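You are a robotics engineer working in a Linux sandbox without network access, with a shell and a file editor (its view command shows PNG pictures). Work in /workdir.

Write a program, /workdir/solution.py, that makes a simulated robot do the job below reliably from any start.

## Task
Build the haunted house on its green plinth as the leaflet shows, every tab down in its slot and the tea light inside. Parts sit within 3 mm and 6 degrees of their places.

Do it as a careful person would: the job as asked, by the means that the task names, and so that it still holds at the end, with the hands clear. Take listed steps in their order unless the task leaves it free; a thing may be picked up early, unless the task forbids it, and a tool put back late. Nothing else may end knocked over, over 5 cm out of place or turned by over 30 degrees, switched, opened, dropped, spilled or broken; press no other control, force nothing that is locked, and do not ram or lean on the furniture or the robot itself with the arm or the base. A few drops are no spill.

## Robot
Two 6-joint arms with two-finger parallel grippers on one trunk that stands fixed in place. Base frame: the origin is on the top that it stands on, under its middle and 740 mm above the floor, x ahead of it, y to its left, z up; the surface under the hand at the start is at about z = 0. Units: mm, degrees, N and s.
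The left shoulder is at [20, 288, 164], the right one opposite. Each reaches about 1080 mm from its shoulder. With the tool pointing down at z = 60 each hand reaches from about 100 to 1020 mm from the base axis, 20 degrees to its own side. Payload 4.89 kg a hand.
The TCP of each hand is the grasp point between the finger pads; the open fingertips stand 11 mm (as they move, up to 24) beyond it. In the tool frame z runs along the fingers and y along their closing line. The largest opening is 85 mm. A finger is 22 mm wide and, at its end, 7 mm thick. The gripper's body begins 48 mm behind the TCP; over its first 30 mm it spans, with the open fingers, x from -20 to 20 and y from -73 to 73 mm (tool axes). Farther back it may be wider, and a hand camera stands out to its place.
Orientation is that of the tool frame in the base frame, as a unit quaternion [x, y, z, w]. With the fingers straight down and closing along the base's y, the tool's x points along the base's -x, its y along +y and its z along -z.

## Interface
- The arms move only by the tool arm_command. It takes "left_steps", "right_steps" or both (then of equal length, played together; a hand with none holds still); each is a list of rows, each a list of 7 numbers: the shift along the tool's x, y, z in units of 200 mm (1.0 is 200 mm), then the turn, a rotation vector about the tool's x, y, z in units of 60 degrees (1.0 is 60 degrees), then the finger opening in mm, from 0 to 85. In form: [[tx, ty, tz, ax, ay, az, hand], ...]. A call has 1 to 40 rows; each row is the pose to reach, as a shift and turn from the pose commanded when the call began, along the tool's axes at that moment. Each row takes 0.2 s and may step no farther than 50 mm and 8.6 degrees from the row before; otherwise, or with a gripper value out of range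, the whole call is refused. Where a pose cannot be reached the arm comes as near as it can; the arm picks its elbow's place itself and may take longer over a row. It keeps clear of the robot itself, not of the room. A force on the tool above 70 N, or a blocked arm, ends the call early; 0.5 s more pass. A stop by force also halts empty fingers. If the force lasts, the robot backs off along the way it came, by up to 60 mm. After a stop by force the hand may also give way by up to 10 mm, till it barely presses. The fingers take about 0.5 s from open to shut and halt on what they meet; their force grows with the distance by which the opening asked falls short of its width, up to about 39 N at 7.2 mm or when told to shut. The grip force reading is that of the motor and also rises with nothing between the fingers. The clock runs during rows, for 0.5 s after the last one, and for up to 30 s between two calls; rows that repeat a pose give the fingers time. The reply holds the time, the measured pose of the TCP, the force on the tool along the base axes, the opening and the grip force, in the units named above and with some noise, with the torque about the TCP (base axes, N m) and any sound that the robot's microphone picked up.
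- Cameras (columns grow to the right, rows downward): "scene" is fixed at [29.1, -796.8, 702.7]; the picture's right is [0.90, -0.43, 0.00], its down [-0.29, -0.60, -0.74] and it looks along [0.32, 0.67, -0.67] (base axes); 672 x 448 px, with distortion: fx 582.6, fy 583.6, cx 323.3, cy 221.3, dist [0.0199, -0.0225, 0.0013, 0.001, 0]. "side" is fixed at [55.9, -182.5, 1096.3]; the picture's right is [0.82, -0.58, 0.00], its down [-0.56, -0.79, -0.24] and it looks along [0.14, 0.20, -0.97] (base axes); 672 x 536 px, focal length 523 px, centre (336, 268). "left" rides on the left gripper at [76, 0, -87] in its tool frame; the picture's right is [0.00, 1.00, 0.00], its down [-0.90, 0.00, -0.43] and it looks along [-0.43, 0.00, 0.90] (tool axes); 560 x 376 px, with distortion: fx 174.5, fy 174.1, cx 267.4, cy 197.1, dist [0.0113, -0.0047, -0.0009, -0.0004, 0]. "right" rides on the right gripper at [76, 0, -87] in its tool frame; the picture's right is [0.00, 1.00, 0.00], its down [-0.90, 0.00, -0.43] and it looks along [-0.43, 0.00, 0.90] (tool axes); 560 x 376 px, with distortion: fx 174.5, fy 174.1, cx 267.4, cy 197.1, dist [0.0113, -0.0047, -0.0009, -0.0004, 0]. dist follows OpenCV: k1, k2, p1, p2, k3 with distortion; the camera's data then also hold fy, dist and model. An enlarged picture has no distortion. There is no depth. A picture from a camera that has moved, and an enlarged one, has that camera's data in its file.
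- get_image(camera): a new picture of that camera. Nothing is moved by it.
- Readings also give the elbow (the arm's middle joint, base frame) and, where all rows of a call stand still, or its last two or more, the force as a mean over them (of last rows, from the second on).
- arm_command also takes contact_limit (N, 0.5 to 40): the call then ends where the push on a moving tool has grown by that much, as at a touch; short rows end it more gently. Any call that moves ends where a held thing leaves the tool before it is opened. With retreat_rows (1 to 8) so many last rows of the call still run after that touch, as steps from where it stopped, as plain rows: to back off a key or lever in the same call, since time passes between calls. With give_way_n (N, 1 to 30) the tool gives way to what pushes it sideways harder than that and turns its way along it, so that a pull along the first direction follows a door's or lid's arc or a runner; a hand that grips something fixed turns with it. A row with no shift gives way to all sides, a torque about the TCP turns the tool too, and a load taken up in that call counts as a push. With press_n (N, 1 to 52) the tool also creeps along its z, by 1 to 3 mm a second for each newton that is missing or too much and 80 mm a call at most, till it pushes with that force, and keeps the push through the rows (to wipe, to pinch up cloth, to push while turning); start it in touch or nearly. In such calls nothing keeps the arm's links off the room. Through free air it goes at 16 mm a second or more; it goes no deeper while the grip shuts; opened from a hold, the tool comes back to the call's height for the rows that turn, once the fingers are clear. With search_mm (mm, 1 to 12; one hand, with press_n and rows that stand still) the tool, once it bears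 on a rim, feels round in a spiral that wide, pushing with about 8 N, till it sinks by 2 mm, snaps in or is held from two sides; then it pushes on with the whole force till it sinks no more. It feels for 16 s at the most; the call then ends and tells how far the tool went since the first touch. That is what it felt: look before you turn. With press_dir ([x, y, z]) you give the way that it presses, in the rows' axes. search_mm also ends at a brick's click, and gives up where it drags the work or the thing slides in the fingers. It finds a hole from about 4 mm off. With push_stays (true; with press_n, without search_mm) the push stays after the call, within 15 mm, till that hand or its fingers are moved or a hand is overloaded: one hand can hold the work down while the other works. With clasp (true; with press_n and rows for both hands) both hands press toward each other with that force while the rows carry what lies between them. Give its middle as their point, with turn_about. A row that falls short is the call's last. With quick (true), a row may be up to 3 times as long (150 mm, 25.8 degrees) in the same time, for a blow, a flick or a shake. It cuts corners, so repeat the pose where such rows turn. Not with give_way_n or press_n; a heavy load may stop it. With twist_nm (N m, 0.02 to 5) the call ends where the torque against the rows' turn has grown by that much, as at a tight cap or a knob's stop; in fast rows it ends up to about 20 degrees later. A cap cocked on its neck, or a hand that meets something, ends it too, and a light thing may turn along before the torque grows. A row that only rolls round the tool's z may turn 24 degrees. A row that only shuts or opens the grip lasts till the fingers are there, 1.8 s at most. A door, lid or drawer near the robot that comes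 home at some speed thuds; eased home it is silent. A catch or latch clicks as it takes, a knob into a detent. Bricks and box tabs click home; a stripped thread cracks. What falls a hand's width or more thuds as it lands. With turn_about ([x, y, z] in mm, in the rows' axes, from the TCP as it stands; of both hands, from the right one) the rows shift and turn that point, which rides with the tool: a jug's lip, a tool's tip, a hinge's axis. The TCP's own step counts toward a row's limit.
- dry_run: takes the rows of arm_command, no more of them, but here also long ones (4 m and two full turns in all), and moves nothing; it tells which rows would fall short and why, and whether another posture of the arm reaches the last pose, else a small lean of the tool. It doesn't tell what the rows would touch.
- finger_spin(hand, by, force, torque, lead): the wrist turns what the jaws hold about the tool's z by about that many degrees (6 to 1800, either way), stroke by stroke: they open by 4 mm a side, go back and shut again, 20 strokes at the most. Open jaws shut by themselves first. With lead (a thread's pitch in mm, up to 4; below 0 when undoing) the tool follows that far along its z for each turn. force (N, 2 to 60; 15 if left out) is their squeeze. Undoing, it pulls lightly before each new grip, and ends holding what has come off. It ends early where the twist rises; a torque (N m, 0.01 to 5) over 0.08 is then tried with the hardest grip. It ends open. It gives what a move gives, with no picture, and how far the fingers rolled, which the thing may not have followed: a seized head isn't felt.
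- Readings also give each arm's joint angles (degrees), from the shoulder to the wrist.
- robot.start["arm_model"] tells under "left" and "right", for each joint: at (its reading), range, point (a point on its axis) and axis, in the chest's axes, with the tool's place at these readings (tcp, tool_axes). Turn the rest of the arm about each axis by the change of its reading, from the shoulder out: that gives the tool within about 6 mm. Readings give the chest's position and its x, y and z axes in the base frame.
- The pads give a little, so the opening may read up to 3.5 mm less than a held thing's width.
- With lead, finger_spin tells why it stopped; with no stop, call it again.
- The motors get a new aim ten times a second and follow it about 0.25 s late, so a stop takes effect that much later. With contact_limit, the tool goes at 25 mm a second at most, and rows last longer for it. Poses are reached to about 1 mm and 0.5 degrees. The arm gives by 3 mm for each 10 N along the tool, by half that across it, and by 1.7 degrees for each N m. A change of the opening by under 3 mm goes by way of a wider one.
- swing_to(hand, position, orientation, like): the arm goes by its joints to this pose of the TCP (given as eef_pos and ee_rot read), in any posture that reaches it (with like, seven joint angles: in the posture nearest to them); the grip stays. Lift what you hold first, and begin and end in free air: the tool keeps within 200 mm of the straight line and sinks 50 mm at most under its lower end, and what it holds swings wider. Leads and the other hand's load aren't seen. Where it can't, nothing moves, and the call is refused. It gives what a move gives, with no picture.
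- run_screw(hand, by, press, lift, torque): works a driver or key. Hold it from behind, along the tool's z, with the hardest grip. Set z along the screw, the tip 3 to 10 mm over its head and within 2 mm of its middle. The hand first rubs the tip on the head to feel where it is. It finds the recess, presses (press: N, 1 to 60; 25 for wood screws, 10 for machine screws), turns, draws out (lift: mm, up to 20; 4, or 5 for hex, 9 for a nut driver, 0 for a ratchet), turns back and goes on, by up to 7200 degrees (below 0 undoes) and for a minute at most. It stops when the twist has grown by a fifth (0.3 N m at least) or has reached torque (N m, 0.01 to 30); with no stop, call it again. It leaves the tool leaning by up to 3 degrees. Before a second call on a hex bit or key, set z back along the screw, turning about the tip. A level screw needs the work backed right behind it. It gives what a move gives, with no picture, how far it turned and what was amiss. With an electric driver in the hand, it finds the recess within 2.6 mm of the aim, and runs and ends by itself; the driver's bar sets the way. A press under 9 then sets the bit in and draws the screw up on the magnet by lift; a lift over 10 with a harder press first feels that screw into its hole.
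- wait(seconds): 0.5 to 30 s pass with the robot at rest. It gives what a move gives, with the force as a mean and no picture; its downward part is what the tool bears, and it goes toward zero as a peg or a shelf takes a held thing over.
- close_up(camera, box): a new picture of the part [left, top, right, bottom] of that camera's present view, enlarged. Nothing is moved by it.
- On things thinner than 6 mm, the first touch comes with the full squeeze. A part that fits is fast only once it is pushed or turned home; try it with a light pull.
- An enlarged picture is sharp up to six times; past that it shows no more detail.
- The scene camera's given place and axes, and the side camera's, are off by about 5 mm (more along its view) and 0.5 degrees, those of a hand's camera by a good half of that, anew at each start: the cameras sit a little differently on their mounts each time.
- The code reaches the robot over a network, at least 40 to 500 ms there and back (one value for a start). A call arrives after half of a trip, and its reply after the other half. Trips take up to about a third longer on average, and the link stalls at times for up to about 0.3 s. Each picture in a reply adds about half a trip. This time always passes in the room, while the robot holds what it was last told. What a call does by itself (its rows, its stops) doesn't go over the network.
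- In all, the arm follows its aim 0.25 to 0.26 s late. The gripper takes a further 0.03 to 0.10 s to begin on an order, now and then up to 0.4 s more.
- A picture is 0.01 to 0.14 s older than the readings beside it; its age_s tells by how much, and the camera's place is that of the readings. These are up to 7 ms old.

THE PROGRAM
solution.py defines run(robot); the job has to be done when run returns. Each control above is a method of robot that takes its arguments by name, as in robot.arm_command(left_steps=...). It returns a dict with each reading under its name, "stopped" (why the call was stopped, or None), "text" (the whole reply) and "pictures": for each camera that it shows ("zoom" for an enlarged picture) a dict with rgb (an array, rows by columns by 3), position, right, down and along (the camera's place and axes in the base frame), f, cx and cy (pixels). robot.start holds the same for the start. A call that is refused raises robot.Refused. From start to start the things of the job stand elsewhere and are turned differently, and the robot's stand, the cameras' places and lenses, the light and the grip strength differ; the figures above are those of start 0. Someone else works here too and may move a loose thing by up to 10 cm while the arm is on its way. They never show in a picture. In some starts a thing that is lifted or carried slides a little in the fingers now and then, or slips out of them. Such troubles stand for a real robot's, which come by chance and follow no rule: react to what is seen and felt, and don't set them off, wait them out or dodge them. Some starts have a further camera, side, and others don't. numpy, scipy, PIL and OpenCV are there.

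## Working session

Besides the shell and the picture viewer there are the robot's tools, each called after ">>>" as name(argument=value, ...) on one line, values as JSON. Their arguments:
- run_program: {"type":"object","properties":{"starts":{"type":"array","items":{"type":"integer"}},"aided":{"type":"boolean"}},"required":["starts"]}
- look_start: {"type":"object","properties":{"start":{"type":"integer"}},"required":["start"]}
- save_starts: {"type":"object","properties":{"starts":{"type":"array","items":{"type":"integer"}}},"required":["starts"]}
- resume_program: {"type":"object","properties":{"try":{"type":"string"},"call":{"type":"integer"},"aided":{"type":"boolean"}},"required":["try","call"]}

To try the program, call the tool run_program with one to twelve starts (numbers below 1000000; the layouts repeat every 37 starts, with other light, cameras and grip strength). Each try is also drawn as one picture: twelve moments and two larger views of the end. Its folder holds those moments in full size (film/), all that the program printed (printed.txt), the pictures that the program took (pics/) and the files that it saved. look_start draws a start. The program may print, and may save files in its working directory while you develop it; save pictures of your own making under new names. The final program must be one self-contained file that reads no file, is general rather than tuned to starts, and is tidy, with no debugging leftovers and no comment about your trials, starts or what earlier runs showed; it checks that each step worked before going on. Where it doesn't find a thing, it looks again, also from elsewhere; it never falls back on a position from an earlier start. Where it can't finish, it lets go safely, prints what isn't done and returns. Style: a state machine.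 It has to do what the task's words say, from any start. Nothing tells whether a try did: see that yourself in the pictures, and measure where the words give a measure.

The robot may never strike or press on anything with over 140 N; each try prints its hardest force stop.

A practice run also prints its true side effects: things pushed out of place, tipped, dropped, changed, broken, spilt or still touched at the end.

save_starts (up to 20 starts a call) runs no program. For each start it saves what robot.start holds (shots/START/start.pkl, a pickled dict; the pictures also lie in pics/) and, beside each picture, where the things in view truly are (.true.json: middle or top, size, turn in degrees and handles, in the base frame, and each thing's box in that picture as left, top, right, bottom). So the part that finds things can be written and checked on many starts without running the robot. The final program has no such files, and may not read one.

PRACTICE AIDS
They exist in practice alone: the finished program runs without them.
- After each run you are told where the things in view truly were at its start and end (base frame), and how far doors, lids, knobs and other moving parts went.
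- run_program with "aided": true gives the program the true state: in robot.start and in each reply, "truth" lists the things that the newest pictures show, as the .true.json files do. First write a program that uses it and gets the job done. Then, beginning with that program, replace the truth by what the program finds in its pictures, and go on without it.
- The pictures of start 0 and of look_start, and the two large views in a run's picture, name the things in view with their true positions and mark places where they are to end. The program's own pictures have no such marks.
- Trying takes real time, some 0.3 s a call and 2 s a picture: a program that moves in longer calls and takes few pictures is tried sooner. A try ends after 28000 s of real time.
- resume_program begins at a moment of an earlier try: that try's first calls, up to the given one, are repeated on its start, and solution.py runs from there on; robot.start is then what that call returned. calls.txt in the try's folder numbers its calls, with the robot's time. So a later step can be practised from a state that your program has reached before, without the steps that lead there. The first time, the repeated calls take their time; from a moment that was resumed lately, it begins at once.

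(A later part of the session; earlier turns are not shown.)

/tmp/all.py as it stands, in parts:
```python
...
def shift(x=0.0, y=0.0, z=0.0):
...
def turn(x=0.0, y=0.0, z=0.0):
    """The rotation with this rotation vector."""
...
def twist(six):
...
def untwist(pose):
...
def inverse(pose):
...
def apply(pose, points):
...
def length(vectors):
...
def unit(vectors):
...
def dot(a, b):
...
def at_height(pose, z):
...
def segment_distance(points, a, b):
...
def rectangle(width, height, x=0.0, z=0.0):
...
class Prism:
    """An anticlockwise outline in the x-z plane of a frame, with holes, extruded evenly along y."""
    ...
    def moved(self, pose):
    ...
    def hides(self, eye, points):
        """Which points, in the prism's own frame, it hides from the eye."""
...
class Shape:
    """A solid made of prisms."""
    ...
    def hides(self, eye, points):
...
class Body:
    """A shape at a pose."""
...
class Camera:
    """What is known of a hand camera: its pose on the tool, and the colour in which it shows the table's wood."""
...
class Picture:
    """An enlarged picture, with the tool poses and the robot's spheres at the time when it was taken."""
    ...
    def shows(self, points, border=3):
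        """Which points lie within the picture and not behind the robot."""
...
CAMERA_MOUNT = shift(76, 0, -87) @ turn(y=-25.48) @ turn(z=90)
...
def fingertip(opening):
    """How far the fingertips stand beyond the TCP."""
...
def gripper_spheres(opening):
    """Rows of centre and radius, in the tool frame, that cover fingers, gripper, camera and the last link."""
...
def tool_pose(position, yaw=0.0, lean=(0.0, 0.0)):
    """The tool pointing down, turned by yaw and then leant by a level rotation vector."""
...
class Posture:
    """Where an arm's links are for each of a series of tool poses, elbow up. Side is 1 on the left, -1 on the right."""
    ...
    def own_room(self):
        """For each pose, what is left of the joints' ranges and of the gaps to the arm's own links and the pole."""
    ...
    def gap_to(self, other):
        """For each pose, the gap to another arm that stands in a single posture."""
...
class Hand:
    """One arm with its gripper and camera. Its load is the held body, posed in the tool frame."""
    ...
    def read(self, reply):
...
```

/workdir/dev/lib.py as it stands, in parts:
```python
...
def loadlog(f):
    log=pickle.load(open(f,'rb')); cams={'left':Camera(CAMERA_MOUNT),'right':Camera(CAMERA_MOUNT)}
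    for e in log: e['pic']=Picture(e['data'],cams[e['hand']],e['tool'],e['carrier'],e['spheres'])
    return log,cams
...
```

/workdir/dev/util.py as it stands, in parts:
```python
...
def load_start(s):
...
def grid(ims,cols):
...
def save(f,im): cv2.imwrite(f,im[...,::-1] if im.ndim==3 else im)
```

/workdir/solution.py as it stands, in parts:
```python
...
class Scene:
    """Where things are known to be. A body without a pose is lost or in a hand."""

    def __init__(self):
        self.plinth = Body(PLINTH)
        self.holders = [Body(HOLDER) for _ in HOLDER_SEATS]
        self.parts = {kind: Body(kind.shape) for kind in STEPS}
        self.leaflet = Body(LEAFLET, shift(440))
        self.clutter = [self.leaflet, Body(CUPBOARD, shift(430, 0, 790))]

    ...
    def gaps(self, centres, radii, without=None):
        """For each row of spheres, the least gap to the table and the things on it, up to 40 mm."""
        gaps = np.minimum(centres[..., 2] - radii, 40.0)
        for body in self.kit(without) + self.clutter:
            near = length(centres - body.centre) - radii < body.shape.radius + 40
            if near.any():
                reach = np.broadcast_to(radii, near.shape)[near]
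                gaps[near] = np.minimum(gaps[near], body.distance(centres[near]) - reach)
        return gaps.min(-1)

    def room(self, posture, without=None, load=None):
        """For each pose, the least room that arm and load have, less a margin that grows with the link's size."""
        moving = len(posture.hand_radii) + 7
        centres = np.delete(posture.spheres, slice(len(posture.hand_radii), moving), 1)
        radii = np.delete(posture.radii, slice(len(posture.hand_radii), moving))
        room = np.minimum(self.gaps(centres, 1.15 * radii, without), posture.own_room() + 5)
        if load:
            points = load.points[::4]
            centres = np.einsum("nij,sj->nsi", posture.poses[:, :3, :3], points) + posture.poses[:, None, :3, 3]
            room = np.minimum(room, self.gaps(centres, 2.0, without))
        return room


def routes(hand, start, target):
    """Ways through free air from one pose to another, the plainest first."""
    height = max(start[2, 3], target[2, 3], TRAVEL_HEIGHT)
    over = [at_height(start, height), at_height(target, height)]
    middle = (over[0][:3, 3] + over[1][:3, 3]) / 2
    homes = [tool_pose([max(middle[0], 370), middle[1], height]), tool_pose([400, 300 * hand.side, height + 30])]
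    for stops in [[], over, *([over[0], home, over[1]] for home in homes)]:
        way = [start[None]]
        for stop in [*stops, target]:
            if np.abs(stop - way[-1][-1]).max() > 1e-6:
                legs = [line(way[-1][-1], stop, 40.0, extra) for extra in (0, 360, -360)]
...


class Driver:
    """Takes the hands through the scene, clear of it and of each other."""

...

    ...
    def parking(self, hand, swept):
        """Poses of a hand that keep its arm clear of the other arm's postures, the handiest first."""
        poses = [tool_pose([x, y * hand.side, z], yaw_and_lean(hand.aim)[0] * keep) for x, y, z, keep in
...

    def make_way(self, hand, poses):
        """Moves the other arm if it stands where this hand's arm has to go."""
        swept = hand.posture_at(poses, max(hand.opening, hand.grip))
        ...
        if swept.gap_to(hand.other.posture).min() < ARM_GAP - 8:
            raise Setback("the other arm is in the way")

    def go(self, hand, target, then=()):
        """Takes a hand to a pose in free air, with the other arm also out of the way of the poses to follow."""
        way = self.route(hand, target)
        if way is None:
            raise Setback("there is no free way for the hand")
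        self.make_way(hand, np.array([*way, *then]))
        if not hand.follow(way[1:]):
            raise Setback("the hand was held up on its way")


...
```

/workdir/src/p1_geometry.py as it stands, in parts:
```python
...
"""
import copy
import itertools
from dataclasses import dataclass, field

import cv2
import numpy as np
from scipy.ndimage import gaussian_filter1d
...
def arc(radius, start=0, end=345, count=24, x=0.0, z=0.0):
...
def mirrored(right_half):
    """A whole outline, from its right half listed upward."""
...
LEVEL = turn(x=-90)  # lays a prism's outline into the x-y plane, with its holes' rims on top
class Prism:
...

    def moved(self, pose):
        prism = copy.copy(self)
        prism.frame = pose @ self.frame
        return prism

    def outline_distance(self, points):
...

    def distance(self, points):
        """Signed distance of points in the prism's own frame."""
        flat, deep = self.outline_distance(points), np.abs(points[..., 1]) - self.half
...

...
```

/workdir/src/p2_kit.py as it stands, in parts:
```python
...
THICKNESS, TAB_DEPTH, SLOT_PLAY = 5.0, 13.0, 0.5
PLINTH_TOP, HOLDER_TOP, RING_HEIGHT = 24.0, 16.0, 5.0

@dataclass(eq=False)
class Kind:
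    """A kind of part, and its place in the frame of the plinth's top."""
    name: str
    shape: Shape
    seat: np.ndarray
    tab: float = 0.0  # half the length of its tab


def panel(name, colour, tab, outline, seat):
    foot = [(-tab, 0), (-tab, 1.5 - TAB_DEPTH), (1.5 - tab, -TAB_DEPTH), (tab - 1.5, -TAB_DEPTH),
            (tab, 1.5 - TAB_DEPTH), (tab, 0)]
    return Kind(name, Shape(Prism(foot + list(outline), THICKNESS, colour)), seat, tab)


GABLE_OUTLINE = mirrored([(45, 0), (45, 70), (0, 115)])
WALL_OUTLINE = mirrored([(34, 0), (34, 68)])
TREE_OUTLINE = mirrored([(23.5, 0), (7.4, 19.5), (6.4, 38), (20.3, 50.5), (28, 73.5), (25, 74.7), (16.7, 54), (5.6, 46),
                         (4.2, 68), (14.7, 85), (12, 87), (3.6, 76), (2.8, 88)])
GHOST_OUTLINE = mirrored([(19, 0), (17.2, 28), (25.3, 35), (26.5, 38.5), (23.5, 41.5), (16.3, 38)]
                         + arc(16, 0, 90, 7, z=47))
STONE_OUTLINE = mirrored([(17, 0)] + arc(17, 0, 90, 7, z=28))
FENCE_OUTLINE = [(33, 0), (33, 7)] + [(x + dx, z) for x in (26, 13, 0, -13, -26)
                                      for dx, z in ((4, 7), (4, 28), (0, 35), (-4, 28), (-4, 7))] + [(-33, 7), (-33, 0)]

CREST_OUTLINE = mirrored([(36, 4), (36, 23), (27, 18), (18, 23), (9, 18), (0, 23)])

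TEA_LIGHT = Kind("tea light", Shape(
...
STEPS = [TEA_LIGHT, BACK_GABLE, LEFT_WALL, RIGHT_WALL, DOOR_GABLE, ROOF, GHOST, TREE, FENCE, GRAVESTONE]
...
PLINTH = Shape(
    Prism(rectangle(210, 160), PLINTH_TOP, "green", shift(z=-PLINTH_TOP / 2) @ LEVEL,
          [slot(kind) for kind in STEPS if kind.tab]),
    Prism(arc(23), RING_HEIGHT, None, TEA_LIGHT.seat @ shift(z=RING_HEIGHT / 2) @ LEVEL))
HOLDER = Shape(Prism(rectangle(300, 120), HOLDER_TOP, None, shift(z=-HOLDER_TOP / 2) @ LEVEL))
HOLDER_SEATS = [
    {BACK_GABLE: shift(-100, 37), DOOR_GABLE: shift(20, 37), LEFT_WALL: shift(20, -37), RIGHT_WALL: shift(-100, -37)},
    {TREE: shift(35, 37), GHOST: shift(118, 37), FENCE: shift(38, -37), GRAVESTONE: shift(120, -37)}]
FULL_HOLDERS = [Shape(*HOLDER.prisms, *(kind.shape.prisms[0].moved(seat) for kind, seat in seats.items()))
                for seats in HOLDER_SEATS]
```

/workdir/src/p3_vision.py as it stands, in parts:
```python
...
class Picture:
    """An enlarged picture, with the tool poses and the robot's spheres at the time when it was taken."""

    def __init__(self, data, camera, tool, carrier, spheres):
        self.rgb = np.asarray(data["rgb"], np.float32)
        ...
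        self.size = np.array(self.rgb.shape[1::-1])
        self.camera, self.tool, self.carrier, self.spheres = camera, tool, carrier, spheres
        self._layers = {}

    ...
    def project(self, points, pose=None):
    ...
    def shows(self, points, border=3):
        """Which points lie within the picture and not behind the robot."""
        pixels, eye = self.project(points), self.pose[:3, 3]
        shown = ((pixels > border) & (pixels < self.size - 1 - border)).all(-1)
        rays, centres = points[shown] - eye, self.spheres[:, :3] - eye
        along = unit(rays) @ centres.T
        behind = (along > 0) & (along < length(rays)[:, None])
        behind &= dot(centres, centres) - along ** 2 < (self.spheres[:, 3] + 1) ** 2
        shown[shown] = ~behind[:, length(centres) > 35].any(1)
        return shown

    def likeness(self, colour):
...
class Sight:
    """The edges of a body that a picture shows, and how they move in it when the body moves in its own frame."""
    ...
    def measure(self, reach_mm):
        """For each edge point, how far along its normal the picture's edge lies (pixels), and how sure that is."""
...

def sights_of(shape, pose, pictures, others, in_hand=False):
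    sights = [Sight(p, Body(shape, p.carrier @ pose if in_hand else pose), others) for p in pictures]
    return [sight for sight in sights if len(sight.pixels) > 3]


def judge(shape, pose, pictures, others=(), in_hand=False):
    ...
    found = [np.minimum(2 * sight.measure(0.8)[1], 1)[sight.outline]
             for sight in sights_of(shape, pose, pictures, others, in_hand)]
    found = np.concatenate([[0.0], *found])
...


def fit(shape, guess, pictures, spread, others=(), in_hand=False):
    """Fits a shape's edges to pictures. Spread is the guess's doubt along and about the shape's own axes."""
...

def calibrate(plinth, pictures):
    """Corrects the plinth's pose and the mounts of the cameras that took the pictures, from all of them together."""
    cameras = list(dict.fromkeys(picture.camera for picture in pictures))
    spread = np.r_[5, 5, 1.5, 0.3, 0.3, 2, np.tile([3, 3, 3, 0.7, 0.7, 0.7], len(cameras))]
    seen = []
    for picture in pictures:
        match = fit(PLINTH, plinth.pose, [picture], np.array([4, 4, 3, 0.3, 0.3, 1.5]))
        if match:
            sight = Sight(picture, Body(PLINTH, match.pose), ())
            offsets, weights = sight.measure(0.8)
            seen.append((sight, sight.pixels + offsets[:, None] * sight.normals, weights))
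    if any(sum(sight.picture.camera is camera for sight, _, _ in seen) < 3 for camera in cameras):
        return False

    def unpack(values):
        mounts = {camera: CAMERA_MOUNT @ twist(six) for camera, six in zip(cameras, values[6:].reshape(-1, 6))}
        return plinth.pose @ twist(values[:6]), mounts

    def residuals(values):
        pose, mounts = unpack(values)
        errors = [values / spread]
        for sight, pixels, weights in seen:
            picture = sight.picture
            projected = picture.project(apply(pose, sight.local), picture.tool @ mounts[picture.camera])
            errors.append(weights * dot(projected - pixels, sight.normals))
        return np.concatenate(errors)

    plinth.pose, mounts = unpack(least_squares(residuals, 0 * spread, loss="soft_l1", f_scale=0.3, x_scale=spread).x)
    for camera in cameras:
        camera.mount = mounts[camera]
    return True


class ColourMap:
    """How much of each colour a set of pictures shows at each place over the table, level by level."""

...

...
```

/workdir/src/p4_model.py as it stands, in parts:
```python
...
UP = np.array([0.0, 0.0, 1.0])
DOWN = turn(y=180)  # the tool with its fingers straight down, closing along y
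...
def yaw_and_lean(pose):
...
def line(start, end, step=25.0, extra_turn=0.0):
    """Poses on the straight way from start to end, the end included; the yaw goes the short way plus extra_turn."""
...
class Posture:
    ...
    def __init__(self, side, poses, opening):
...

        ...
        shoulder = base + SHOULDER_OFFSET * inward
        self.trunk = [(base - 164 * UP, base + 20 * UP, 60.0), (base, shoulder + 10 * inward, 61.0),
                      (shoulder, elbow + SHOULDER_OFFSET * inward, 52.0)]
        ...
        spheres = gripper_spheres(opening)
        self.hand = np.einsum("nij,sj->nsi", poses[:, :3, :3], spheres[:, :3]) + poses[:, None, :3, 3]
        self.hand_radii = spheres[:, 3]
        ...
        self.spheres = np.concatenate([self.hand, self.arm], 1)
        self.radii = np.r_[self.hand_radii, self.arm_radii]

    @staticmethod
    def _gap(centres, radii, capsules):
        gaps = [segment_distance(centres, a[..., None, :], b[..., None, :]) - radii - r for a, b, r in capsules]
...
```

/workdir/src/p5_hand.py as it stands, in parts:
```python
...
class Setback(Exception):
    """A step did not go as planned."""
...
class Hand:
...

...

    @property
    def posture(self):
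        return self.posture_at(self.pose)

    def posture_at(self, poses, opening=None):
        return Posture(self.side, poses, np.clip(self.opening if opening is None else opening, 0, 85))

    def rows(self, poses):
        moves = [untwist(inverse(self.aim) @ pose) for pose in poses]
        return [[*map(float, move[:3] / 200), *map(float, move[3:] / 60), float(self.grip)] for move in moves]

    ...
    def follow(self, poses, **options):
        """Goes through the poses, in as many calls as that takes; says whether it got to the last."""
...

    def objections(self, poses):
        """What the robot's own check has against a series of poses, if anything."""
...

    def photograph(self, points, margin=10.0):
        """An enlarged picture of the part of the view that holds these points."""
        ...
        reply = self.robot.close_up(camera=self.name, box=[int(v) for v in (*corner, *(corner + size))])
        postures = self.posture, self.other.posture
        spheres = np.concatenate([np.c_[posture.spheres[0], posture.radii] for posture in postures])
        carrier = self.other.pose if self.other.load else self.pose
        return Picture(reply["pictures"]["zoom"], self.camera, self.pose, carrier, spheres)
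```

```bash
cd /workdir && cat > /tmp/t6.py <<'E'
exec(open('/workdir/dev/lib.py').read())
names=set()
for s in range(37):
    d,T=load_start(s); names|=set(T)
print(names)
G=np.stack(np.meshgrid(np.arange(60,560,10),np.arange(-660,660,10),[25],indexing='ij'),-1)[:,:,0].astype(float)
def cover(P,side,Q):
    a,b=Posture(side,P,85),Posture(-side,Q,85)
    sp=np.concatenate([np.c_[p.spheres[0],p.radii] for p in (a,b)])
    pic=Picture(dict(rgb=np.zeros((376,560,3)),f=174.5,cx=280,cy=188),Camera(CAMERA_MOUNT),P,P,sp)
    print(P[:3,3],a.own_room(),a.gap_to(b),a.trunk[1][1])
    loc=apply(inverse(pic.pose),G)
    return pic.shows(G)&(length(loc)<620)&(loc[...,2]>0)
V=[(400,240,-120),(330,190,75),(290,130,-20),(420,250,165)]
ims=[];tot=0
for x,y,yaw in V:
    c=0
    for s in (1,-1):
        k=cover(tool_pose([x,y*s,340],yaw*s),s,tool_pose([400,-240*s,340])); c=c+k*1
        if s==1: ims.append((k*200).astype(np.uint8)[::-1,::-1])
    tot=tot+c
ims.append((np.minimum(tot,4)*60).astype(np.uint8)[::-1,::-1])
save('/tmp/a.png',cv2.resize(grid([np.pad(i,1,constant_values=255) for i in ims],2),None,fx=3,fy=3,interpolation=0))
E
python3 /tmp/t6.py
```

```text
{'figure holder', 'wall holder', 'bare tree', 'haunted house leaflet', 'battery tea light', 'house roof', 'ghost figure', 'side wall', 'purple t-shirt', 'door gable', 'side wall2', 'gravestone', 'orange t-shirt', 'back gable', 'house plinth', 'picket fence'}
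[400. 240. 340.] [110.78] [100.] [[ 40.65 273.27 164.  ]]
[ 400. -240.  340.] [110.78] [100.] [[  40.65 -273.27  164.  ]]
[330. 190. 340.] [98.1] [100.] [[ 13.7  279.43 164.  ]]
[ 330. -190.  340.] [98.1] [100.] [[  13.7  -279.43  164.  ]]
[290. 130. 340.] [110.24] [100.] [[-14.8  292.29 164.  ]]
[ 290. -130.  340.] [110.24] [100.] [[ -14.8  -292.29  164.  ]]
[420. 250. 340.] [-1.83] [100.] [[ 45.53 272.71 164.  ]]
[ 420. -250.  340.] [-1.83] [100.] [[  45.53 -272.71  164.  ]]
```

View /tmp/a.png

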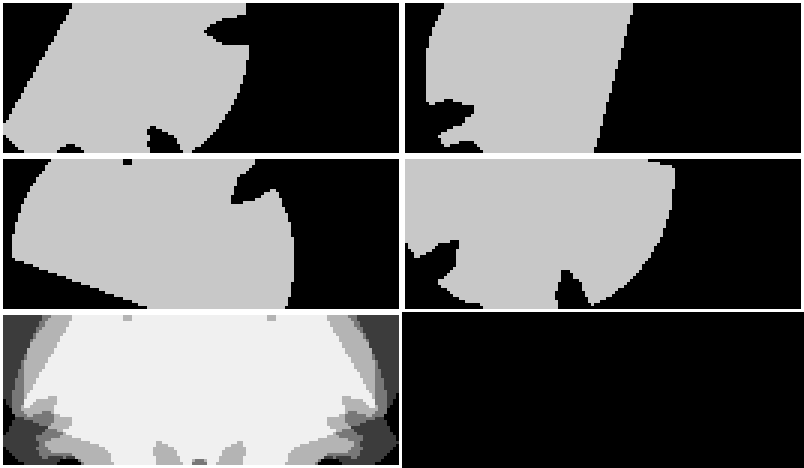

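```bash
cd /workdir && python3 - <<'E'
import re
def sub(f,a,b):
    s=open(f).read(); assert s.count(a)==1,(f,a,s.count(a)); open(f,'w').write(s.replace(a,b))
# calibration: true quadratic priors, reweighted
s=open('src/p3_vision.py').read()
i=s.index('def calibrate('); j=s.index('class ColourMap')
s=s[:i]+'''def calibrate(plinth, pictures):
    """Corrects the plinth's pose and the mounts of the cameras that took the pictures, from all of them together."""
    cameras = list(dict.fromkeys(picture.camera for picture in pictures))
    spread = np.r_[8, 8, 4, 0.3, 0.3, 3, np.tile([3, 3, 3, 0.4, 0.4, 0.4], len(cameras))]
    seen = []
    for picture in pictures:
        match = fit(PLINTH, plinth.pose, [picture], np.array([6, 6, 5, 0.5, 0.5, 2]))
        if match:
            sight = Sight(picture, Body(PLINTH, match.pose), ())
            offsets, weights = sight.measure(0.8)
            weights /= (1 + (offsets / 0.5) ** 2) * np.sqrt(len(weights) / 20)
            seen.append((sight, sight.pixels + offsets[:, None] * sight.normals, weights))
    if any(sum(sight.picture.camera is camera for sight, _, _ in seen) < 3 for camera in cameras):
        return False

    def unpack(values):
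        mounts = {camera: CAMERA_MOUNT @ twist(six) for camera, six in zip(cameras, values[6:].reshape(-1, 6))}
        return plinth.pose @ twist(values[:6]), mounts

    def residuals(values):
        pose, mounts = unpack(values)
        errors = [values / spread]
        for sight, pixels, weights in seen:
            picture = sight.picture
            projected = picture.project(apply(pose, sight.local), picture.tool @ mounts[picture.camera])
            errors.append(weights * dot(projected - pixels, sight.normals))
        return np.concatenate(errors)

    plinth.pose, mounts = unpack(least_squares(residuals, 0 * spread, x_scale=spread).x)
    for camera in cameras:
        camera.mount = mounts[camera]
    return True


'''+s[j:]
open('src/p3_vision.py','w').write(s)
sub('src/p4_model.py','(base, shoulder + 10 * inward, 61.0)','(base, shoulder + 10 * inward, 61.0)')
E
cat > src/p6_scene.py <<'E'


# ----------------------------------------------------------------------------------------------------------------------
# The scene, and moving through it
# ----------------------------------------------------------------------------------------------------------------------

TRAVEL_HEIGHT = 310.0
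ARM_GAP = 32.0
LEAFLET = Shape(Prism([(0, 0), (330, 0), (330, 265), (193, 265)], 640))
CUPBOARD = Shape(Prism(rectangle(400, 200, 200, 100), 1600))
CLOTHS = [Shape(*(Prism([(-100, 0), (100, 0), (50, 125), (-50, 125)], 130, colour, turn(z=yaw)) for yaw in (0, 90)))
          for colour in ("purple", "orange")]


class Scene:
    """Where things are known to be. A body without a pose is lost or in a hand."""

    def __init__(self):
        self.plinth = Body(PLINTH)
        self.holders = [Body(HOLDER) for _ in HOLDER_SEATS]
        self.waiting = [dict(seats) for seats in HOLDER_SEATS]
        self.parts = {kind: Body(kind.shape) for kind in STEPS}
        self.built = []
        self.leaflet = Body(LEAFLET, shift(440))
        self.cupboard = Body(CUPBOARD, shift(430, 0, 790))
        self.cloths = [Body(shape) for shape in CLOTHS]

    @property
    def table(self):
        return 0.0 if self.plinth.pose is None else self.plinth.pose[2, 3] - PLINTH_TOP

    def kit(self, without=None):
        bodies = [self.plinth, *self.holders, *self.parts.values()]
        return [body for body in bodies if body.pose is not None and body is not without]

    def obstacles(self, without=None):
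        return [*self.kit(without), self.leaflet, self.cupboard, *(c for c in self.cloths if c.pose is not None)]

    def seat(self, kind):
        return self.plinth.pose @ kind.seat

    def holder_of(self, kind):
        """The number of the holder in which a part still stands, or None."""
        return next((index for index, seats in enumerate(self.waiting) if kind in seats), None)

    def take_out(self, kind):
        for seats in self.waiting:
            seats.pop(kind, None)

    def loaded_holder(self, index):
        panels = [kind.shape.prisms[0].moved(seat) for kind, seat in self.waiting[index].items()]
        return Shape(*HOLDER.prisms, *panels)

    def put_holder(self, index, pose):
        self.holders[index].pose = pose
        for kind, seat in self.waiting[index].items():
            self.parts[kind].pose = pose @ seat

    def put_plinth(self, pose):
        for kind in self.built:
            self.parts[kind].pose = pose @ inverse(self.plinth.pose) @ self.parts[kind].pose
        self.plinth.pose = pose
        self.leaflet.pose = shift(max(self.leaflet.pose[0, 3], self.plinth.points[:, 0].max() + 10))

    def gaps(self, centres, radii, without=None):
        """For each row of spheres, the least gap to the table and the things on it, up to 40 mm."""
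        gaps = np.minimum(centres[..., 2] - radii - self.table, 40.0)
        for body in self.obstacles(without):
            near = length(centres - body.centre) - radii < body.shape.radius + 40
            if near.any():
                reach = np.broadcast_to(radii, near.shape)[near]
                gaps[near] = np.minimum(gaps[near], body.distance(centres[near]) - reach)
        return gaps.min(-1)

    def room(self, posture, without=None, load=None):
        """For each pose, the least room that arm and load have, less a margin that grows with the link's size."""
        room = np.minimum(self.gaps(posture.spheres[:, posture.moving], 1.15 * posture.radii[posture.moving], without),
                          posture.own_room() + 5)
        if load:
            points = load.points[::4]
            centres = np.einsum("nij,sj->nsi", posture.poses[:, :3, :3], points) + posture.poses[:, None, :3, 3]
            room = np.minimum(room, self.gaps(centres, 2.0, without))
        return room


def routes(hand, start, target):
    """Ways through free air from one pose to another, the plainest first."""
    height = max(start[2, 3], target[2, 3], TRAVEL_HEIGHT)
    over = [at_height(start, height), at_height(target, height)]
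    middle = (over[0][:3, 3] + over[1][:3, 3]) / 2
    homes = [tool_pose([max(middle[0], 370), middle[1], height]), tool_pose([400, 220 * hand.side, height + 30])]
    for stops in [[], over, *([over[0], home, over[1]] for home in homes)]:
        way = [start[None]]
        for stop in [*stops, target]:
            if np.abs(stop - way[-1][-1]).max() > 1e-6:
                legs = [line(way[-1][-1], stop, 40.0, extra) for extra in (0, 360, -360)]
                way.append(min(legs, key=lambda leg: np.abs(np.diff(
                    hand.posture_at(np.concatenate([way[-1][-1:], leg])).roll)).sum()))
        yield np.concatenate(way)


class Driver:
    """Takes the hands through the scene, clear of it and of each other."""

    def __init__(self, scene):
        self.scene = scene

    def route(self, hand, target, alone=False):
        """The plainest way to the target that has room; alone, the other arm has to stay as it stands."""
        ranked = []
        for rank, way in enumerate(routes(hand, hand.aim, target)):
            posture = hand.posture_at(way)
            room = self.scene.room(posture, load=hand.load)
            distance = np.minimum(length(way[:, :3, 3] - way[0, :3, 3]), length(way[:, :3, 3] - way[-1, :3, 3]))
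            wanted = np.minimum(np.minimum(room[0], room[-1]) + 0.2 * distance - 1, 15)
            apart = hand.gap_to_other(posture)
            blocked = apart.min() < min(ARM_GAP, apart[0])
            if room.min() > min(room[0], 1) - 1 and not (blocked and alone):
                ranked.append((max((wanted - room).max(), 0) + 3 * blocked + 0.1 * rank, rank, way))
                if ranked[-1][0] < 1:
                    break
        return min(ranked)[2] if ranked else None

    def parking(self, hand, swept):
        """Poses of a hand that keep its arm clear of the other arm's postures, the handiest first."""
        poses = [tool_pose([x, y * hand.side, z], yaw_and_lean(hand.aim)[0] * keep) for x, y, z, keep in
                 itertools.product((260, 340, 430), (230, 320, 420, 540, 700), (330, 440), (0, 1))]
        room = self.scene.room(hand.posture_at(np.array(poses)), load=hand.load)
        ranked = []
        for pose in itertools.compress(poses, room > 8):
            gap = swept.gap_to(hand.posture_at(pose)).min()
            if gap > ARM_GAP - 8:
                ranked.append((length(untwist(inverse(hand.aim) @ pose)) - 12 * min(gap, 80), len(ranked), pose))
        return [pose for _, _, pose in sorted(ranked)]

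    def make_way(self, hand, poses):
        """Moves the other arm if it stands where this hand's arm has to go."""
        swept = hand.posture_at(poses, max(hand.opening, hand.grip))
        if hand.gap_to_other(swept).min() > ARM_GAP + 8:
            return
        for pose in self.parking(hand.other, swept)[:12]:
            way = self.route(hand.other, pose, alone=True)
            if way is not None and hand.other.follow(way[1:]):
                return
        if hand.gap_to_other(swept).min() < ARM_GAP - 8:
            raise Setback("the other arm is in the way")

    def go(self, hand, target, then=()):
        """Takes a hand to a pose in free air, with the other arm also out of the way of the poses to follow."""
        way = self.route(hand, target)
        if way is None:
            raise Setback("there is no free way for the hand")
        self.make_way(hand, np.array([*way, *then]))
        if not hand.follow(way[1:]):
            raise Setback("the hand was held up on its way")

    def face(self, hand, points, slants, distance, asides=(0, 50, -50), earlier=(), facing=None, without=None,
             beside=None):
        """Takes a hand's camera to a good view of the points: unlike the earlier pictures, and along facing.

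        With beside, a series of poses of the other hand, the other arm is not moved and has room for these."""
        centre, poses, rays = (points.min(0) + points.max(0)) / 2, [], []
        for azimuth, slant, aside in itertools.product(range(0, 360, 20), slants, asides):
            rays.append(apply(turn(z=azimuth) @ turn(y=slant), UP))
            pose = turn(z=azimuth + 180) @ turn(y=-max(slant - 28, 0)) @ turn(z=aside) @ DOWN
            poses.append(shift(*(centre + distance * rays[-1] - apply(pose, CAMERA_MOUNT[:3, 3]))) @ pose)
        poses, rays = np.array(poses), np.array(rays)
        posture = hand.posture_at(poses)
        room = self.scene.room(posture, load=hand.load)
        apart = np.min([posture.gap_to(hand.other.posture_at(pose))
                        for pose in (hand.other.pose, *(() if beside is None else beside))], 0)
        score = np.minimum(room, 25) / 50 + 0.4 * (apart > ARM_GAP + 8) - np.abs(posture.roll - hand.posture.roll) / 500
        score -= length(poses[:, :3, 3] - hand.pose[:3, 3]) / 800
        if facing is not None:
            score += 2 * np.abs(rays @ facing)
        if earlier:
            before = unit(np.array([picture.pose[:3, 3] for picture in earlier]) - centre)
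            score += 2 * np.minimum(length(rays[:, None] - before).min(1), 0.9)
        usable = np.flatnonzero((room > 8) & (apart > (-np.inf if beside is None else ARM_GAP + 8)))
        usable = usable[np.argsort(-score[usable])][:60]
        points, others = points[::len(points) // 40 + 1], self.scene.obstacles(without)
        for k in usable:
            eye = centre + distance * rays[k]
            hidden = [other.hides(eye, points) for other in others
                      if segment_distance(other.centre, eye, centre) < other.shape.radius + 60]
            spheres = np.c_[posture.spheres[k], posture.radii][len(posture.hand_radii):]
            if beside is not None:
                spheres = np.concatenate([spheres, hand.other.posture.balls])
            score[k] -= 4 * np.any([behind(spheres, eye, points), *hidden], 0).mean()
        for k in usable[np.argsort(-score[usable])][:10]:
            way = self.route(hand, poses[k], alone=beside is not None)
            try:
                if way is not None and beside is None:
                    self.make_way(hand, way)
            except Setback:
                continue
            if way is not None and hand.follow(way[1:]):
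                return True
        return False
E
python3 - <<'E'
def sub(f,a,b):
    s=open(f).read(); assert s.count(a)==1,(f,a,s.count(a)); open(f,'w').write(s.replace(a,b))
f='/workdir/src/p3_vision.py'
sub(f,'''        pixels, eye = self.project(points), self.pose[:3, 3]
        shown = ((pixels > border) & (pixels < self.size - 1 - border)).all(-1)
        rays, centres = points[shown] - eye, self.spheres[:, :3] - eye
        along = unit(rays) @ centres.T
        behind = (along > 0) & (along < length(rays)[:, None])
        behind &= dot(centres, centres) - along ** 2 < (self.spheres[:, 3] + 1) ** 2
        shown[shown] = ~behind[:, length(centres) > 35].any(1)
        return shown
''','''        pixels = self.project(points)
        shown = ((pixels > border) & (pixels < self.size - 1 - border)).all(-1)
        shown[shown] = ~behind(self.spheres, self.pose[:3, 3], points[shown])
        return shown
''')
sub(f,'''@dataclass(eq=False)
class Camera:''','''def behind(spheres, eye, points):
    """Which points are hidden from the eye by spheres, given as rows of centre and radius."""
    rays, centres = points - eye, spheres[:, :3] - eye
    along = unit(rays) @ centres.T
    hidden = (along > 0) & (along < length(rays)[:, None])
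    hidden &= dot(centres, centres) - along ** 2 < (spheres[:, 3] + 1) ** 2
    return hidden[:, length(centres) > 35].any(1)


@dataclass(eq=False)
class Camera:''')
sub(f,'''    """An enlarged picture, with the tool poses and the robot's spheres at the time when it was taken."""

    def __init__(self, data, camera, tool, carrier, spheres):''','''    """An enlarged picture, with the tool's pose and the robot's spheres at the time when it was taken."""

    def __init__(self, data, camera, tool, spheres):''')
sub(f,"self.camera, self.tool, self.carrier, self.spheres = camera, tool, carrier, spheres","self.camera, self.tool, self.spheres = camera, tool, spheres")
s=open(f).read()
s=s.replace(", in_hand=False","").replace(", in_hand)",")").replace("Body(shape, p.carrier @ pose if in_hand else pose), others) for p in pictures","Body(shape, pose), others) for picture in pictures").replace("[Sight(p, Body","[Sight(picture, Body")
open(f,'w').write(s)
f='/workdir/src/p4_model.py'
sub(f,'''        self.radii = np.r_[self.hand_radii, self.arm_radii]
''','''        self.radii = np.r_[self.hand_radii, self.arm_radii]
        self.moving = np.r_[np.ones(len(spheres), bool), np.arange(sum(counts)) >= counts[0]]
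        self.balls = np.c_[self.spheres[0], self.radii]
''')
sub(f,'(base, shoulder + 10 * inward, 61.0)','(base, shoulder + 10 * inward, 63.0)')
f='/workdir/src/p5_hand.py'
sub(f,'''        postures = self.posture, self.other.posture
        spheres = np.concatenate([np.c_[posture.spheres[0], posture.radii] for posture in postures])
        carrier = self.other.pose if self.other.load else self.pose
        return Picture(reply["pictures"]["zoom"], self.camera, self.pose, carrier, spheres)
''','''        spheres = np.concatenate([self.posture.balls, self.other.posture.balls])
        return Picture(reply["pictures"]["zoom"], self.camera, self.pose, spheres)
''')
sub(f,'''    def rows(self, poses):''','''    @property
    def held(self):
        """The load as a body of the scene."""
        return Body(self.load.shape, self.pose @ self.load.pose)

    def gap_to_other(self, posture):
        return posture.gap_to(self.other.posture)

    def rows(self, poses):''')
s=open(f).read(); i=s.index('    def objections'); j=s.index('    def photograph'); open(f,'w').write(s[:i]+s[j:])
f='/workdir/src/p2_kit.py'
s=open(f).read(); i=s.index('FULL_HOLDERS'); open(f,'w').write(s[:i])
sub('/workdir/dev/lib.py',"e['tool'],e['carrier'],e['spheres']","e['tool'],e['spheres']")
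E
grep -n "in_hand\|carrier" src/*
```

```text
(no output)
```

```bash
cd /workdir && python3 - <<'E'
def sub(f,a,b):
    s=open(f).read(); assert s.count(a)==1,(f,a,s.count(a)); open(f,'w').write(s.replace(a,b))
f='src/p1_geometry.py'
sub(f,"import copy\nimport itertools\nfrom dataclasses import dataclass, field\n","import copy\nimport functools\nimport itertools\nfrom dataclasses import dataclass, field\nfrom enum import Enum, auto\n")
sub(f,'''    def distance(self, points):
        return np.min([prism''','''    def moved(self, pose):
        return Shape(*(prism.moved(pose) for prism in self.prisms))

    def distance(self, points):
        return np.min([prism''')
f='src/p2_kit.py'
sub(f,'''    """A kind of part, and its place in the frame of the plinth's top."""
    name: str
    shape: Shape
    seat: np.ndarray
    tab: float = 0.0  # half the length of its tab


def panel(name, colour, tab, outline, seat):
''','''    """A kind of part, and its place in the frame of the plinth's top."""
    name: str
    shape: Shape
    seat: np.ndarray
    holds: list  # prisms whose two flat faces the fingers can squeeze
    tab: float = 0.0  # half the length of its tab
    symmetry: int = 2  # in how many turns about its z axis it is the same

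    def variants(self, pose):
        return np.array([pose @ turn(z=360 * k / self.symmetry) for k in range(self.symmetry)])


def panel(name, colour, tab, outline, seat, edges=()):
    """A flat part with a tab. Edges lists width, lower and upper end of the stretches where its sides are parallel."""
''')
sub(f,'''    return Kind(name, Shape(Prism(foot + list(outline), THICKNESS, colour)), seat, tab)
''','''    face = Prism(foot + list(outline), THICKNESS, colour)
    sides = [Prism(rectangle(THICKNESS, high - low, 0, (low + high) / 2), width, frame=turn(z=90))
             for width, low, high in [(2 * tab, 1.5 - TAB_DEPTH, 0), *edges]]
    return Kind(name, Shape(face), seat, [face, *sides], tab)
''')
s=open(f).read(); i=s.index('\nCREST_OUTLINE'); j=s.index('STEPS = ')
s=s[:i]+'''CREST = Prism(mirrored([(36, 4), (36, 23), (27, 18), (18, 23), (9, 18), (0, 23)]), THICKNESS, "orange", turn(z=90))
SLOPE = Prism(rectangle(82, 104, 41), THICKNESS, frame=turn(y=45) @ shift(z=THICKNESS / 2) @ LEVEL)

TEA_LIGHT = Kind("tea light", Shape(Prism(arc(18.5), 20, "white", shift(z=10) @ LEVEL),
                                    Prism(arc(3.0, 0, 300, 6), 12, None, shift(z=30) @ LEVEL)),
                 shift(-22, 24), [Prism(rectangle(6, 20, 0, 10), 37)], symmetry=12)
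BACK_GABLE = panel("back gable", "purple", 18, GABLE_OUTLINE, shift(-22, 61.5))
LEFT_WALL = panel("left side wall", "purple", 22, WALL_OUTLINE, shift(-64.5, 24) @ turn(z=90), [(68, 0, 68)])
RIGHT_WALL = panel("right side wall", "purple", 22, WALL_OUTLINE, shift(20.5, 24) @ turn(z=90), [(68, 0, 68)])
DOOR_GABLE = panel("door gable", "purple", 28, GABLE_OUTLINE, shift(-22, -13.5))
ROOF = Kind("roof", Shape(Prism(mirrored([(0, 0), (58, -58), (61.5, -54.5), (0, 7)])[:6], 104, "dark"), CREST),
            shift(-22, 24, 115), [CREST, SLOPE])
GHOST = panel("ghost", "white", 14, GHOST_OUTLINE, shift(68, -12), [(37.5, 0, 15)])
TREE = panel("tree", "dark", 16, TREE_OUTLINE, shift(73, 45))
FENCE = panel("fence", "orange", 25, FENCE_OUTLINE, shift(-58, -60), [(60, 8, 28), (66, 0, 7)])
GRAVESTONE = panel("gravestone", "grey", 11.5, STONE_OUTLINE, shift(35, -60), [(34, 0, 29)])
'''+s[j:]
s=s.replace('(0, 7)])[:6], 104','(0, 7)]), 104')
open(f,'w').write(s)
E
cat > src/p7_grasp.py <<'E'


# ----------------------------------------------------------------------------------------------------------------------
# Choosing how to hold a part
# ----------------------------------------------------------------------------------------------------------------------

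PAD = np.array([(x, 0.0, -back) for x in np.linspace(-10.5, 10.5, 15) for back in np.arange(0.5, 35, 1.5)])
MOST_LEAN = 62.0


@dataclass(eq=False)
class Grasp:
    """The tool's pose in a part's frame, the width held, the opening to come with and how deep the fingers go."""
    pose: np.ndarray
    width: float
    opening: float
    depth: float
    cost: float = 0.0


def grasp_at(kind, hold, tip):
    """The grasp whose fingertips end at a pose in the frame of a hold, if the pads bear and the gripper is clear."""
    width = 2 * hold.half
    bearing = PAD[hold.outline_distance(apply(tip, PAD)) < 0]
    if len(bearing) < 7:
        return None
    pose, spheres = hold.frame @ tip @ shift(z=-fingertip(width)), gripper_spheres(width)
    if (kind.shape.distance(apply(pose, spheres[:, :3])) - spheres[:, 3] < np.where(spheres[:, 3] < 8, -0.8, 2)).any():
        return None
    points = apply(inverse(hold.frame @ tip), kind.shape.points)
    passed = points[(np.abs(points[:, 0]) < 13) & (points[:, 2] < 0.5)]
    widest = max(width, 2 * np.abs(passed[:, 1]).max(initial=0))
    if widest > 77:
        return None
    firmness = np.sqrt(bearing.var(0).sum()) / np.sqrt(PAD.var(0).sum())
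    middle = apply(hold.frame @ tip, bearing.mean(0))
    cost = 3 * (1 - firmness) + length(middle[:2]) / 15 + abs(bearing[:, 0].mean()) / 8 + middle[2] / 300
    return Grasp(pose, width, min(widest + 18, 85), -passed[:, 2].min(initial=0), cost)


@functools.cache
def grasps_of(kind):
    grasps = []
    for hold in kind.holds:
        middle = (hold.low + hold.high) / 2
        for angle, aside in itertools.product(range(0, 360, 15), (-14, -7, 0, 7, 14)):
            axis = shift(*middle) @ turn(y=angle) @ shift(aside) @ DOWN
            reach = np.arange(-90, 90, 0.5)
            across = apply(axis, np.stack(np.broadcast_arrays(np.linspace(-11, 11, 12)[:, None], 0, reach), -1))
            inside = reach[(hold.outline_distance(across) < 0).any(0)]
            for depth in (4.5, 7, 10, 14, 19, 26, 34, 44, 56):
                if len(inside) and depth < np.ptp(inside) + 4:
                    grasps.append(grasp_at(kind, hold, axis @ shift(z=inside[0] + depth)))
    grasps = [grasp for grasp in grasps if grasp]
    return grasps + [Grasp(g.pose @ turn(z=180), g.width, g.opening, g.depth, g.cost) for g in grasps]


def lean_cost(tools):
    lean = np.degrees(np.arccos(np.clip(-tools[..., 2, 2], -1, 1)))
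    return np.where(lean < MOST_LEAN, lean / 40, np.inf)


def ways_near(tool, grasp):
    """The poses through which a hand comes to a grasp or leaves it, empty or with the part."""
    backs = [tool @ shift(z=-back) for back in (12, 25, grasp.depth + 25)]
    return np.array([tool, *backs, *(shift(z=lift) @ tool for lift in (20, 45, 80, 130))])


@dataclass(eq=False)
class Plan:
    """Which hand takes a part and how; source is the part's pose, out of those that look the same."""
    hand: Hand
    grasp: Grasp
    source: np.ndarray


class Planner:
    """Finds grasps that have room both where a part is and where it has to go."""

    def __init__(self, scene, driver, hands):
        self.scene, self.driver, self.hands = scene, driver, hands

    def best_variant(self, hand, kind, grasp, pose):
        """The cost of holding a part at a pose, and the variant of the pose that costs least."""
        variants = kind.variants(pose)
        tools = variants @ grasp.pose
        costs = lean_cost(tools)
        usable = np.isfinite(costs)
        if usable.any():
            ways = np.concatenate([ways_near(tool, grasp) for tool in tools[usable]])
            body = self.scene.parts[kind]
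            room = self.scene.room(hand.posture_at(ways, grasp.opening), body).reshape(usable.sum(), -1).min(1)
            shut = hand.posture_at(tools[usable], grasp.width)
            room = np.minimum(room, self.scene.room(shut, body))
            costs[usable] += np.where(room > 1.5, np.maximum(12 - room, 0) ** 2 / 40 + np.abs(shut.roll) / 900, np.inf)
        return costs.min(), variants[costs.argmin()]

    def detour_cost(self, hand, poses, opening):
        """What it takes to have the other arm out of the way of these poses."""
        swept = hand.posture_at(poses, opening)
        homes = [tool_pose([x, y * hand.other.side, 330]) for x, y in ((400, 300), (400, 540), (300, 700))]
        for cost, home in zip((0, 0.7, 1.2), homes):
            if swept.gap_to(hand.other.posture_at(home)).min() > ARM_GAP:
                return cost
        return 2.0 if self.driver.parking(hand.other, swept) else np.inf

    def plan(self, kind, failed=()):
        """The best way to take a part from where it is straight to its seat, or None."""
        source, seat, grasps = self.scene.parts[kind].pose, self.scene.seat(kind), grasps_of(kind)
        poses = np.array([grasp.pose for grasp in grasps])
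        least = np.array([grasp.cost for grasp in grasps])
        for end in (source, seat):
            least += lean_cost(kind.variants(end)[:, None] @ poses).min(0)
        best, best_cost = None, np.inf
        for k in np.argsort(least):
            if least[k] >= best_cost - 0.3:
                break
            for hand in self.hands:
                grasp = grasps[k]
                cost, start = self.best_variant(hand, kind, grasp, source)
                cost += grasp.cost + sum(2.0 for old in failed if old.hand is hand and length(
                    untwist(inverse(old.source @ old.grasp.pose) @ start @ grasp.pose)) < 30)
                cost += 0.3 * (hand.side * source[1, 3] < 0)
                if cost < best_cost:
                    more, end = self.best_variant(hand, kind, grasp, seat)
                    cost += more
                if cost < best_cost:
                    ways = np.concatenate([ways_near(pose @ grasp.pose, grasp) for pose in (start, end)])
                    cost += self.detour_cost(hand, ways, grasp.opening)
                if cost < best_cost:
                    best, best_cost = Plan(hand, grasp, start), cost
        return best
E
cat > /tmp/t7.py <<'E'
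exec(open('/workdir/dev/lib.py').read())
exec(open('/workdir/dev/fake.py').read())
for k in STEPS:
    t=time.time(); print(k.name,len(grasps_of(k)),round(time.time()-t,1))
for s in map(int,sys.argv[1:]):
    scene,D,hands,T=fake(s); P=Planner(scene,D,hands); out=[]; t=time.time()
    for k in STEPS:
        p=P.plan(k)
        if p is None: out.append(k.name[:5]+':NONE')
        else:
            c,end=P.best_variant(p.hand,k,p.grasp,scene.seat(k)); b=scene.parts[k]
            r=[scene.room(p.hand.posture_at(ways_near(e@p.grasp.pose,p.grasp),p.grasp.opening),b).min() for e in (p.source,end)]
            out.append('%s:%s w%d l%d d%d r%d/%d'%(k.name[:5],p.hand.name[0],p.grasp.width,40*lean_cost(end@p.grasp.pose),p.grasp.depth,*r))
        scene.take_out(k); scene.parts[k].pose=scene.seat(k); scene.built.append(k)
    print(s,round(time.time()-t),' | '.join(out),flush=True)
E
cat > dev/fake.py <<'E'
class FakeRobot:
    def __init__(s,start): s.start=start
def fake(s):
    d,T=load_start(s); r=FakeRobot(d)
    L,R=Hand(r,'left',1),Hand(r,'right',-1); L.other,R.other=R,L
    scene=Scene(); P=lambda n,z: shift(*T[n]['centre'][:2],z)@turn(z=T[n]['yaw'])
    scene.put_plinth(P('house plinth',24)); scene.put_holder(0,P('wall holder',16)); scene.put_holder(1,P('figure holder',16))
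    scene.parts[ROOF].pose=P('house roof',T['house roof']['centre'][2]+17.5); scene.parts[TEA_LIGHT].pose=P('battery tea light',T['battery tea light']['centre'][2]-18)
    for c,n in zip(scene.cloths,('purple t-shirt','orange t-shirt')): c.pose=shift(*T[n]['centre'][:2])
    return scene,Driver(scene),(L,R),T
E
python3 /tmp/t7.py 0 3 8 13 19
```

```text
tea light 812 0.3
back gable 1772 0.6
left side wall 3026 0.9
right side wall 3026 0.9
door gable 1776 0.6
roof 1690 0.9
ghost 2358 0.7
tree 1718 0.5
fence 2664 0.9
gravestone 2798 0.8
0 20 tea l:l w37 l0 d21 r14/14 | back :l w5 l0 d45 r30/38 | left :l w5 l0 d34 r10/14 | right:l w5 l15 d26 r7/21 | door :l w5 l0 d45 r40/26 | roof:r w5 l0 d20 r40/27 | ghost:r w5 l0 d34 r16/13 | tree:r w5 l0 d34 r26/21 | fence:r w60 l15 d20 r11/16 | grave:r w34 l15 d30 r14/14
3 15 tea l:r w37 l0 d21 r17/14 | back :l w5 l0 d45 r33/38 | left :l w5 l0 d34 r10/14 | right:l w5 l15 d34 r7/16 | door :l w5 l0 d45 r40/26 | roof:r w5 l0 d20 r35/27 | ghost:r w5 l0 d34 r16/13 | tree:r w5 l0 d34 r26/21 | fence:r w60 l15 d20 r11/16 | grave:r w34 l15 d30 r14/14
8 36 tea l:l w37 l0 d21 r10/14 | back :l w5 l0 d45 r31/38 | left :l w5 l0 d34 r10/14 | right:r w5 l0 d34 r33/14 | door :l w5 l0 d45 r40/26 | roof:r w5 l29 d26 r18/28 | ghost:r w5 l0 d34 r16/13 | tree:r w5 l0 d34 r31/21 | fence:r w60 l15 d20 r11/11 | grave:r w34 l15 d30 r14/14
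13 50 tea l:NONE | back :l w5 l0 d45 r31/38 | left :l w5 l0 d34 r10/14 | right:r w5 l0 d34 r33/14 | door :l w5 l0 d45 r40/26 | roof:r w5 l0 d20 r40/27 | ghost:r w5 l0 d34 r16/13 | tree:r w5 l0 d34 r31/21 | fence:r w60 l14 d20 r11/11 | grave:r w34 l14 d30 r14/12Traceback (most recent call last):
  File "/tmp/t7.py", line 6, in <module>
    scene,D,hands,T=fake(s); P=Planner(scene,D,hands); out=[]; t=time.time()
                    ~~~~^^^
  File "<string>", line 7, in fake
  File "<string>", line 6, in <lambda>
KeyError: 'wall holder'
```

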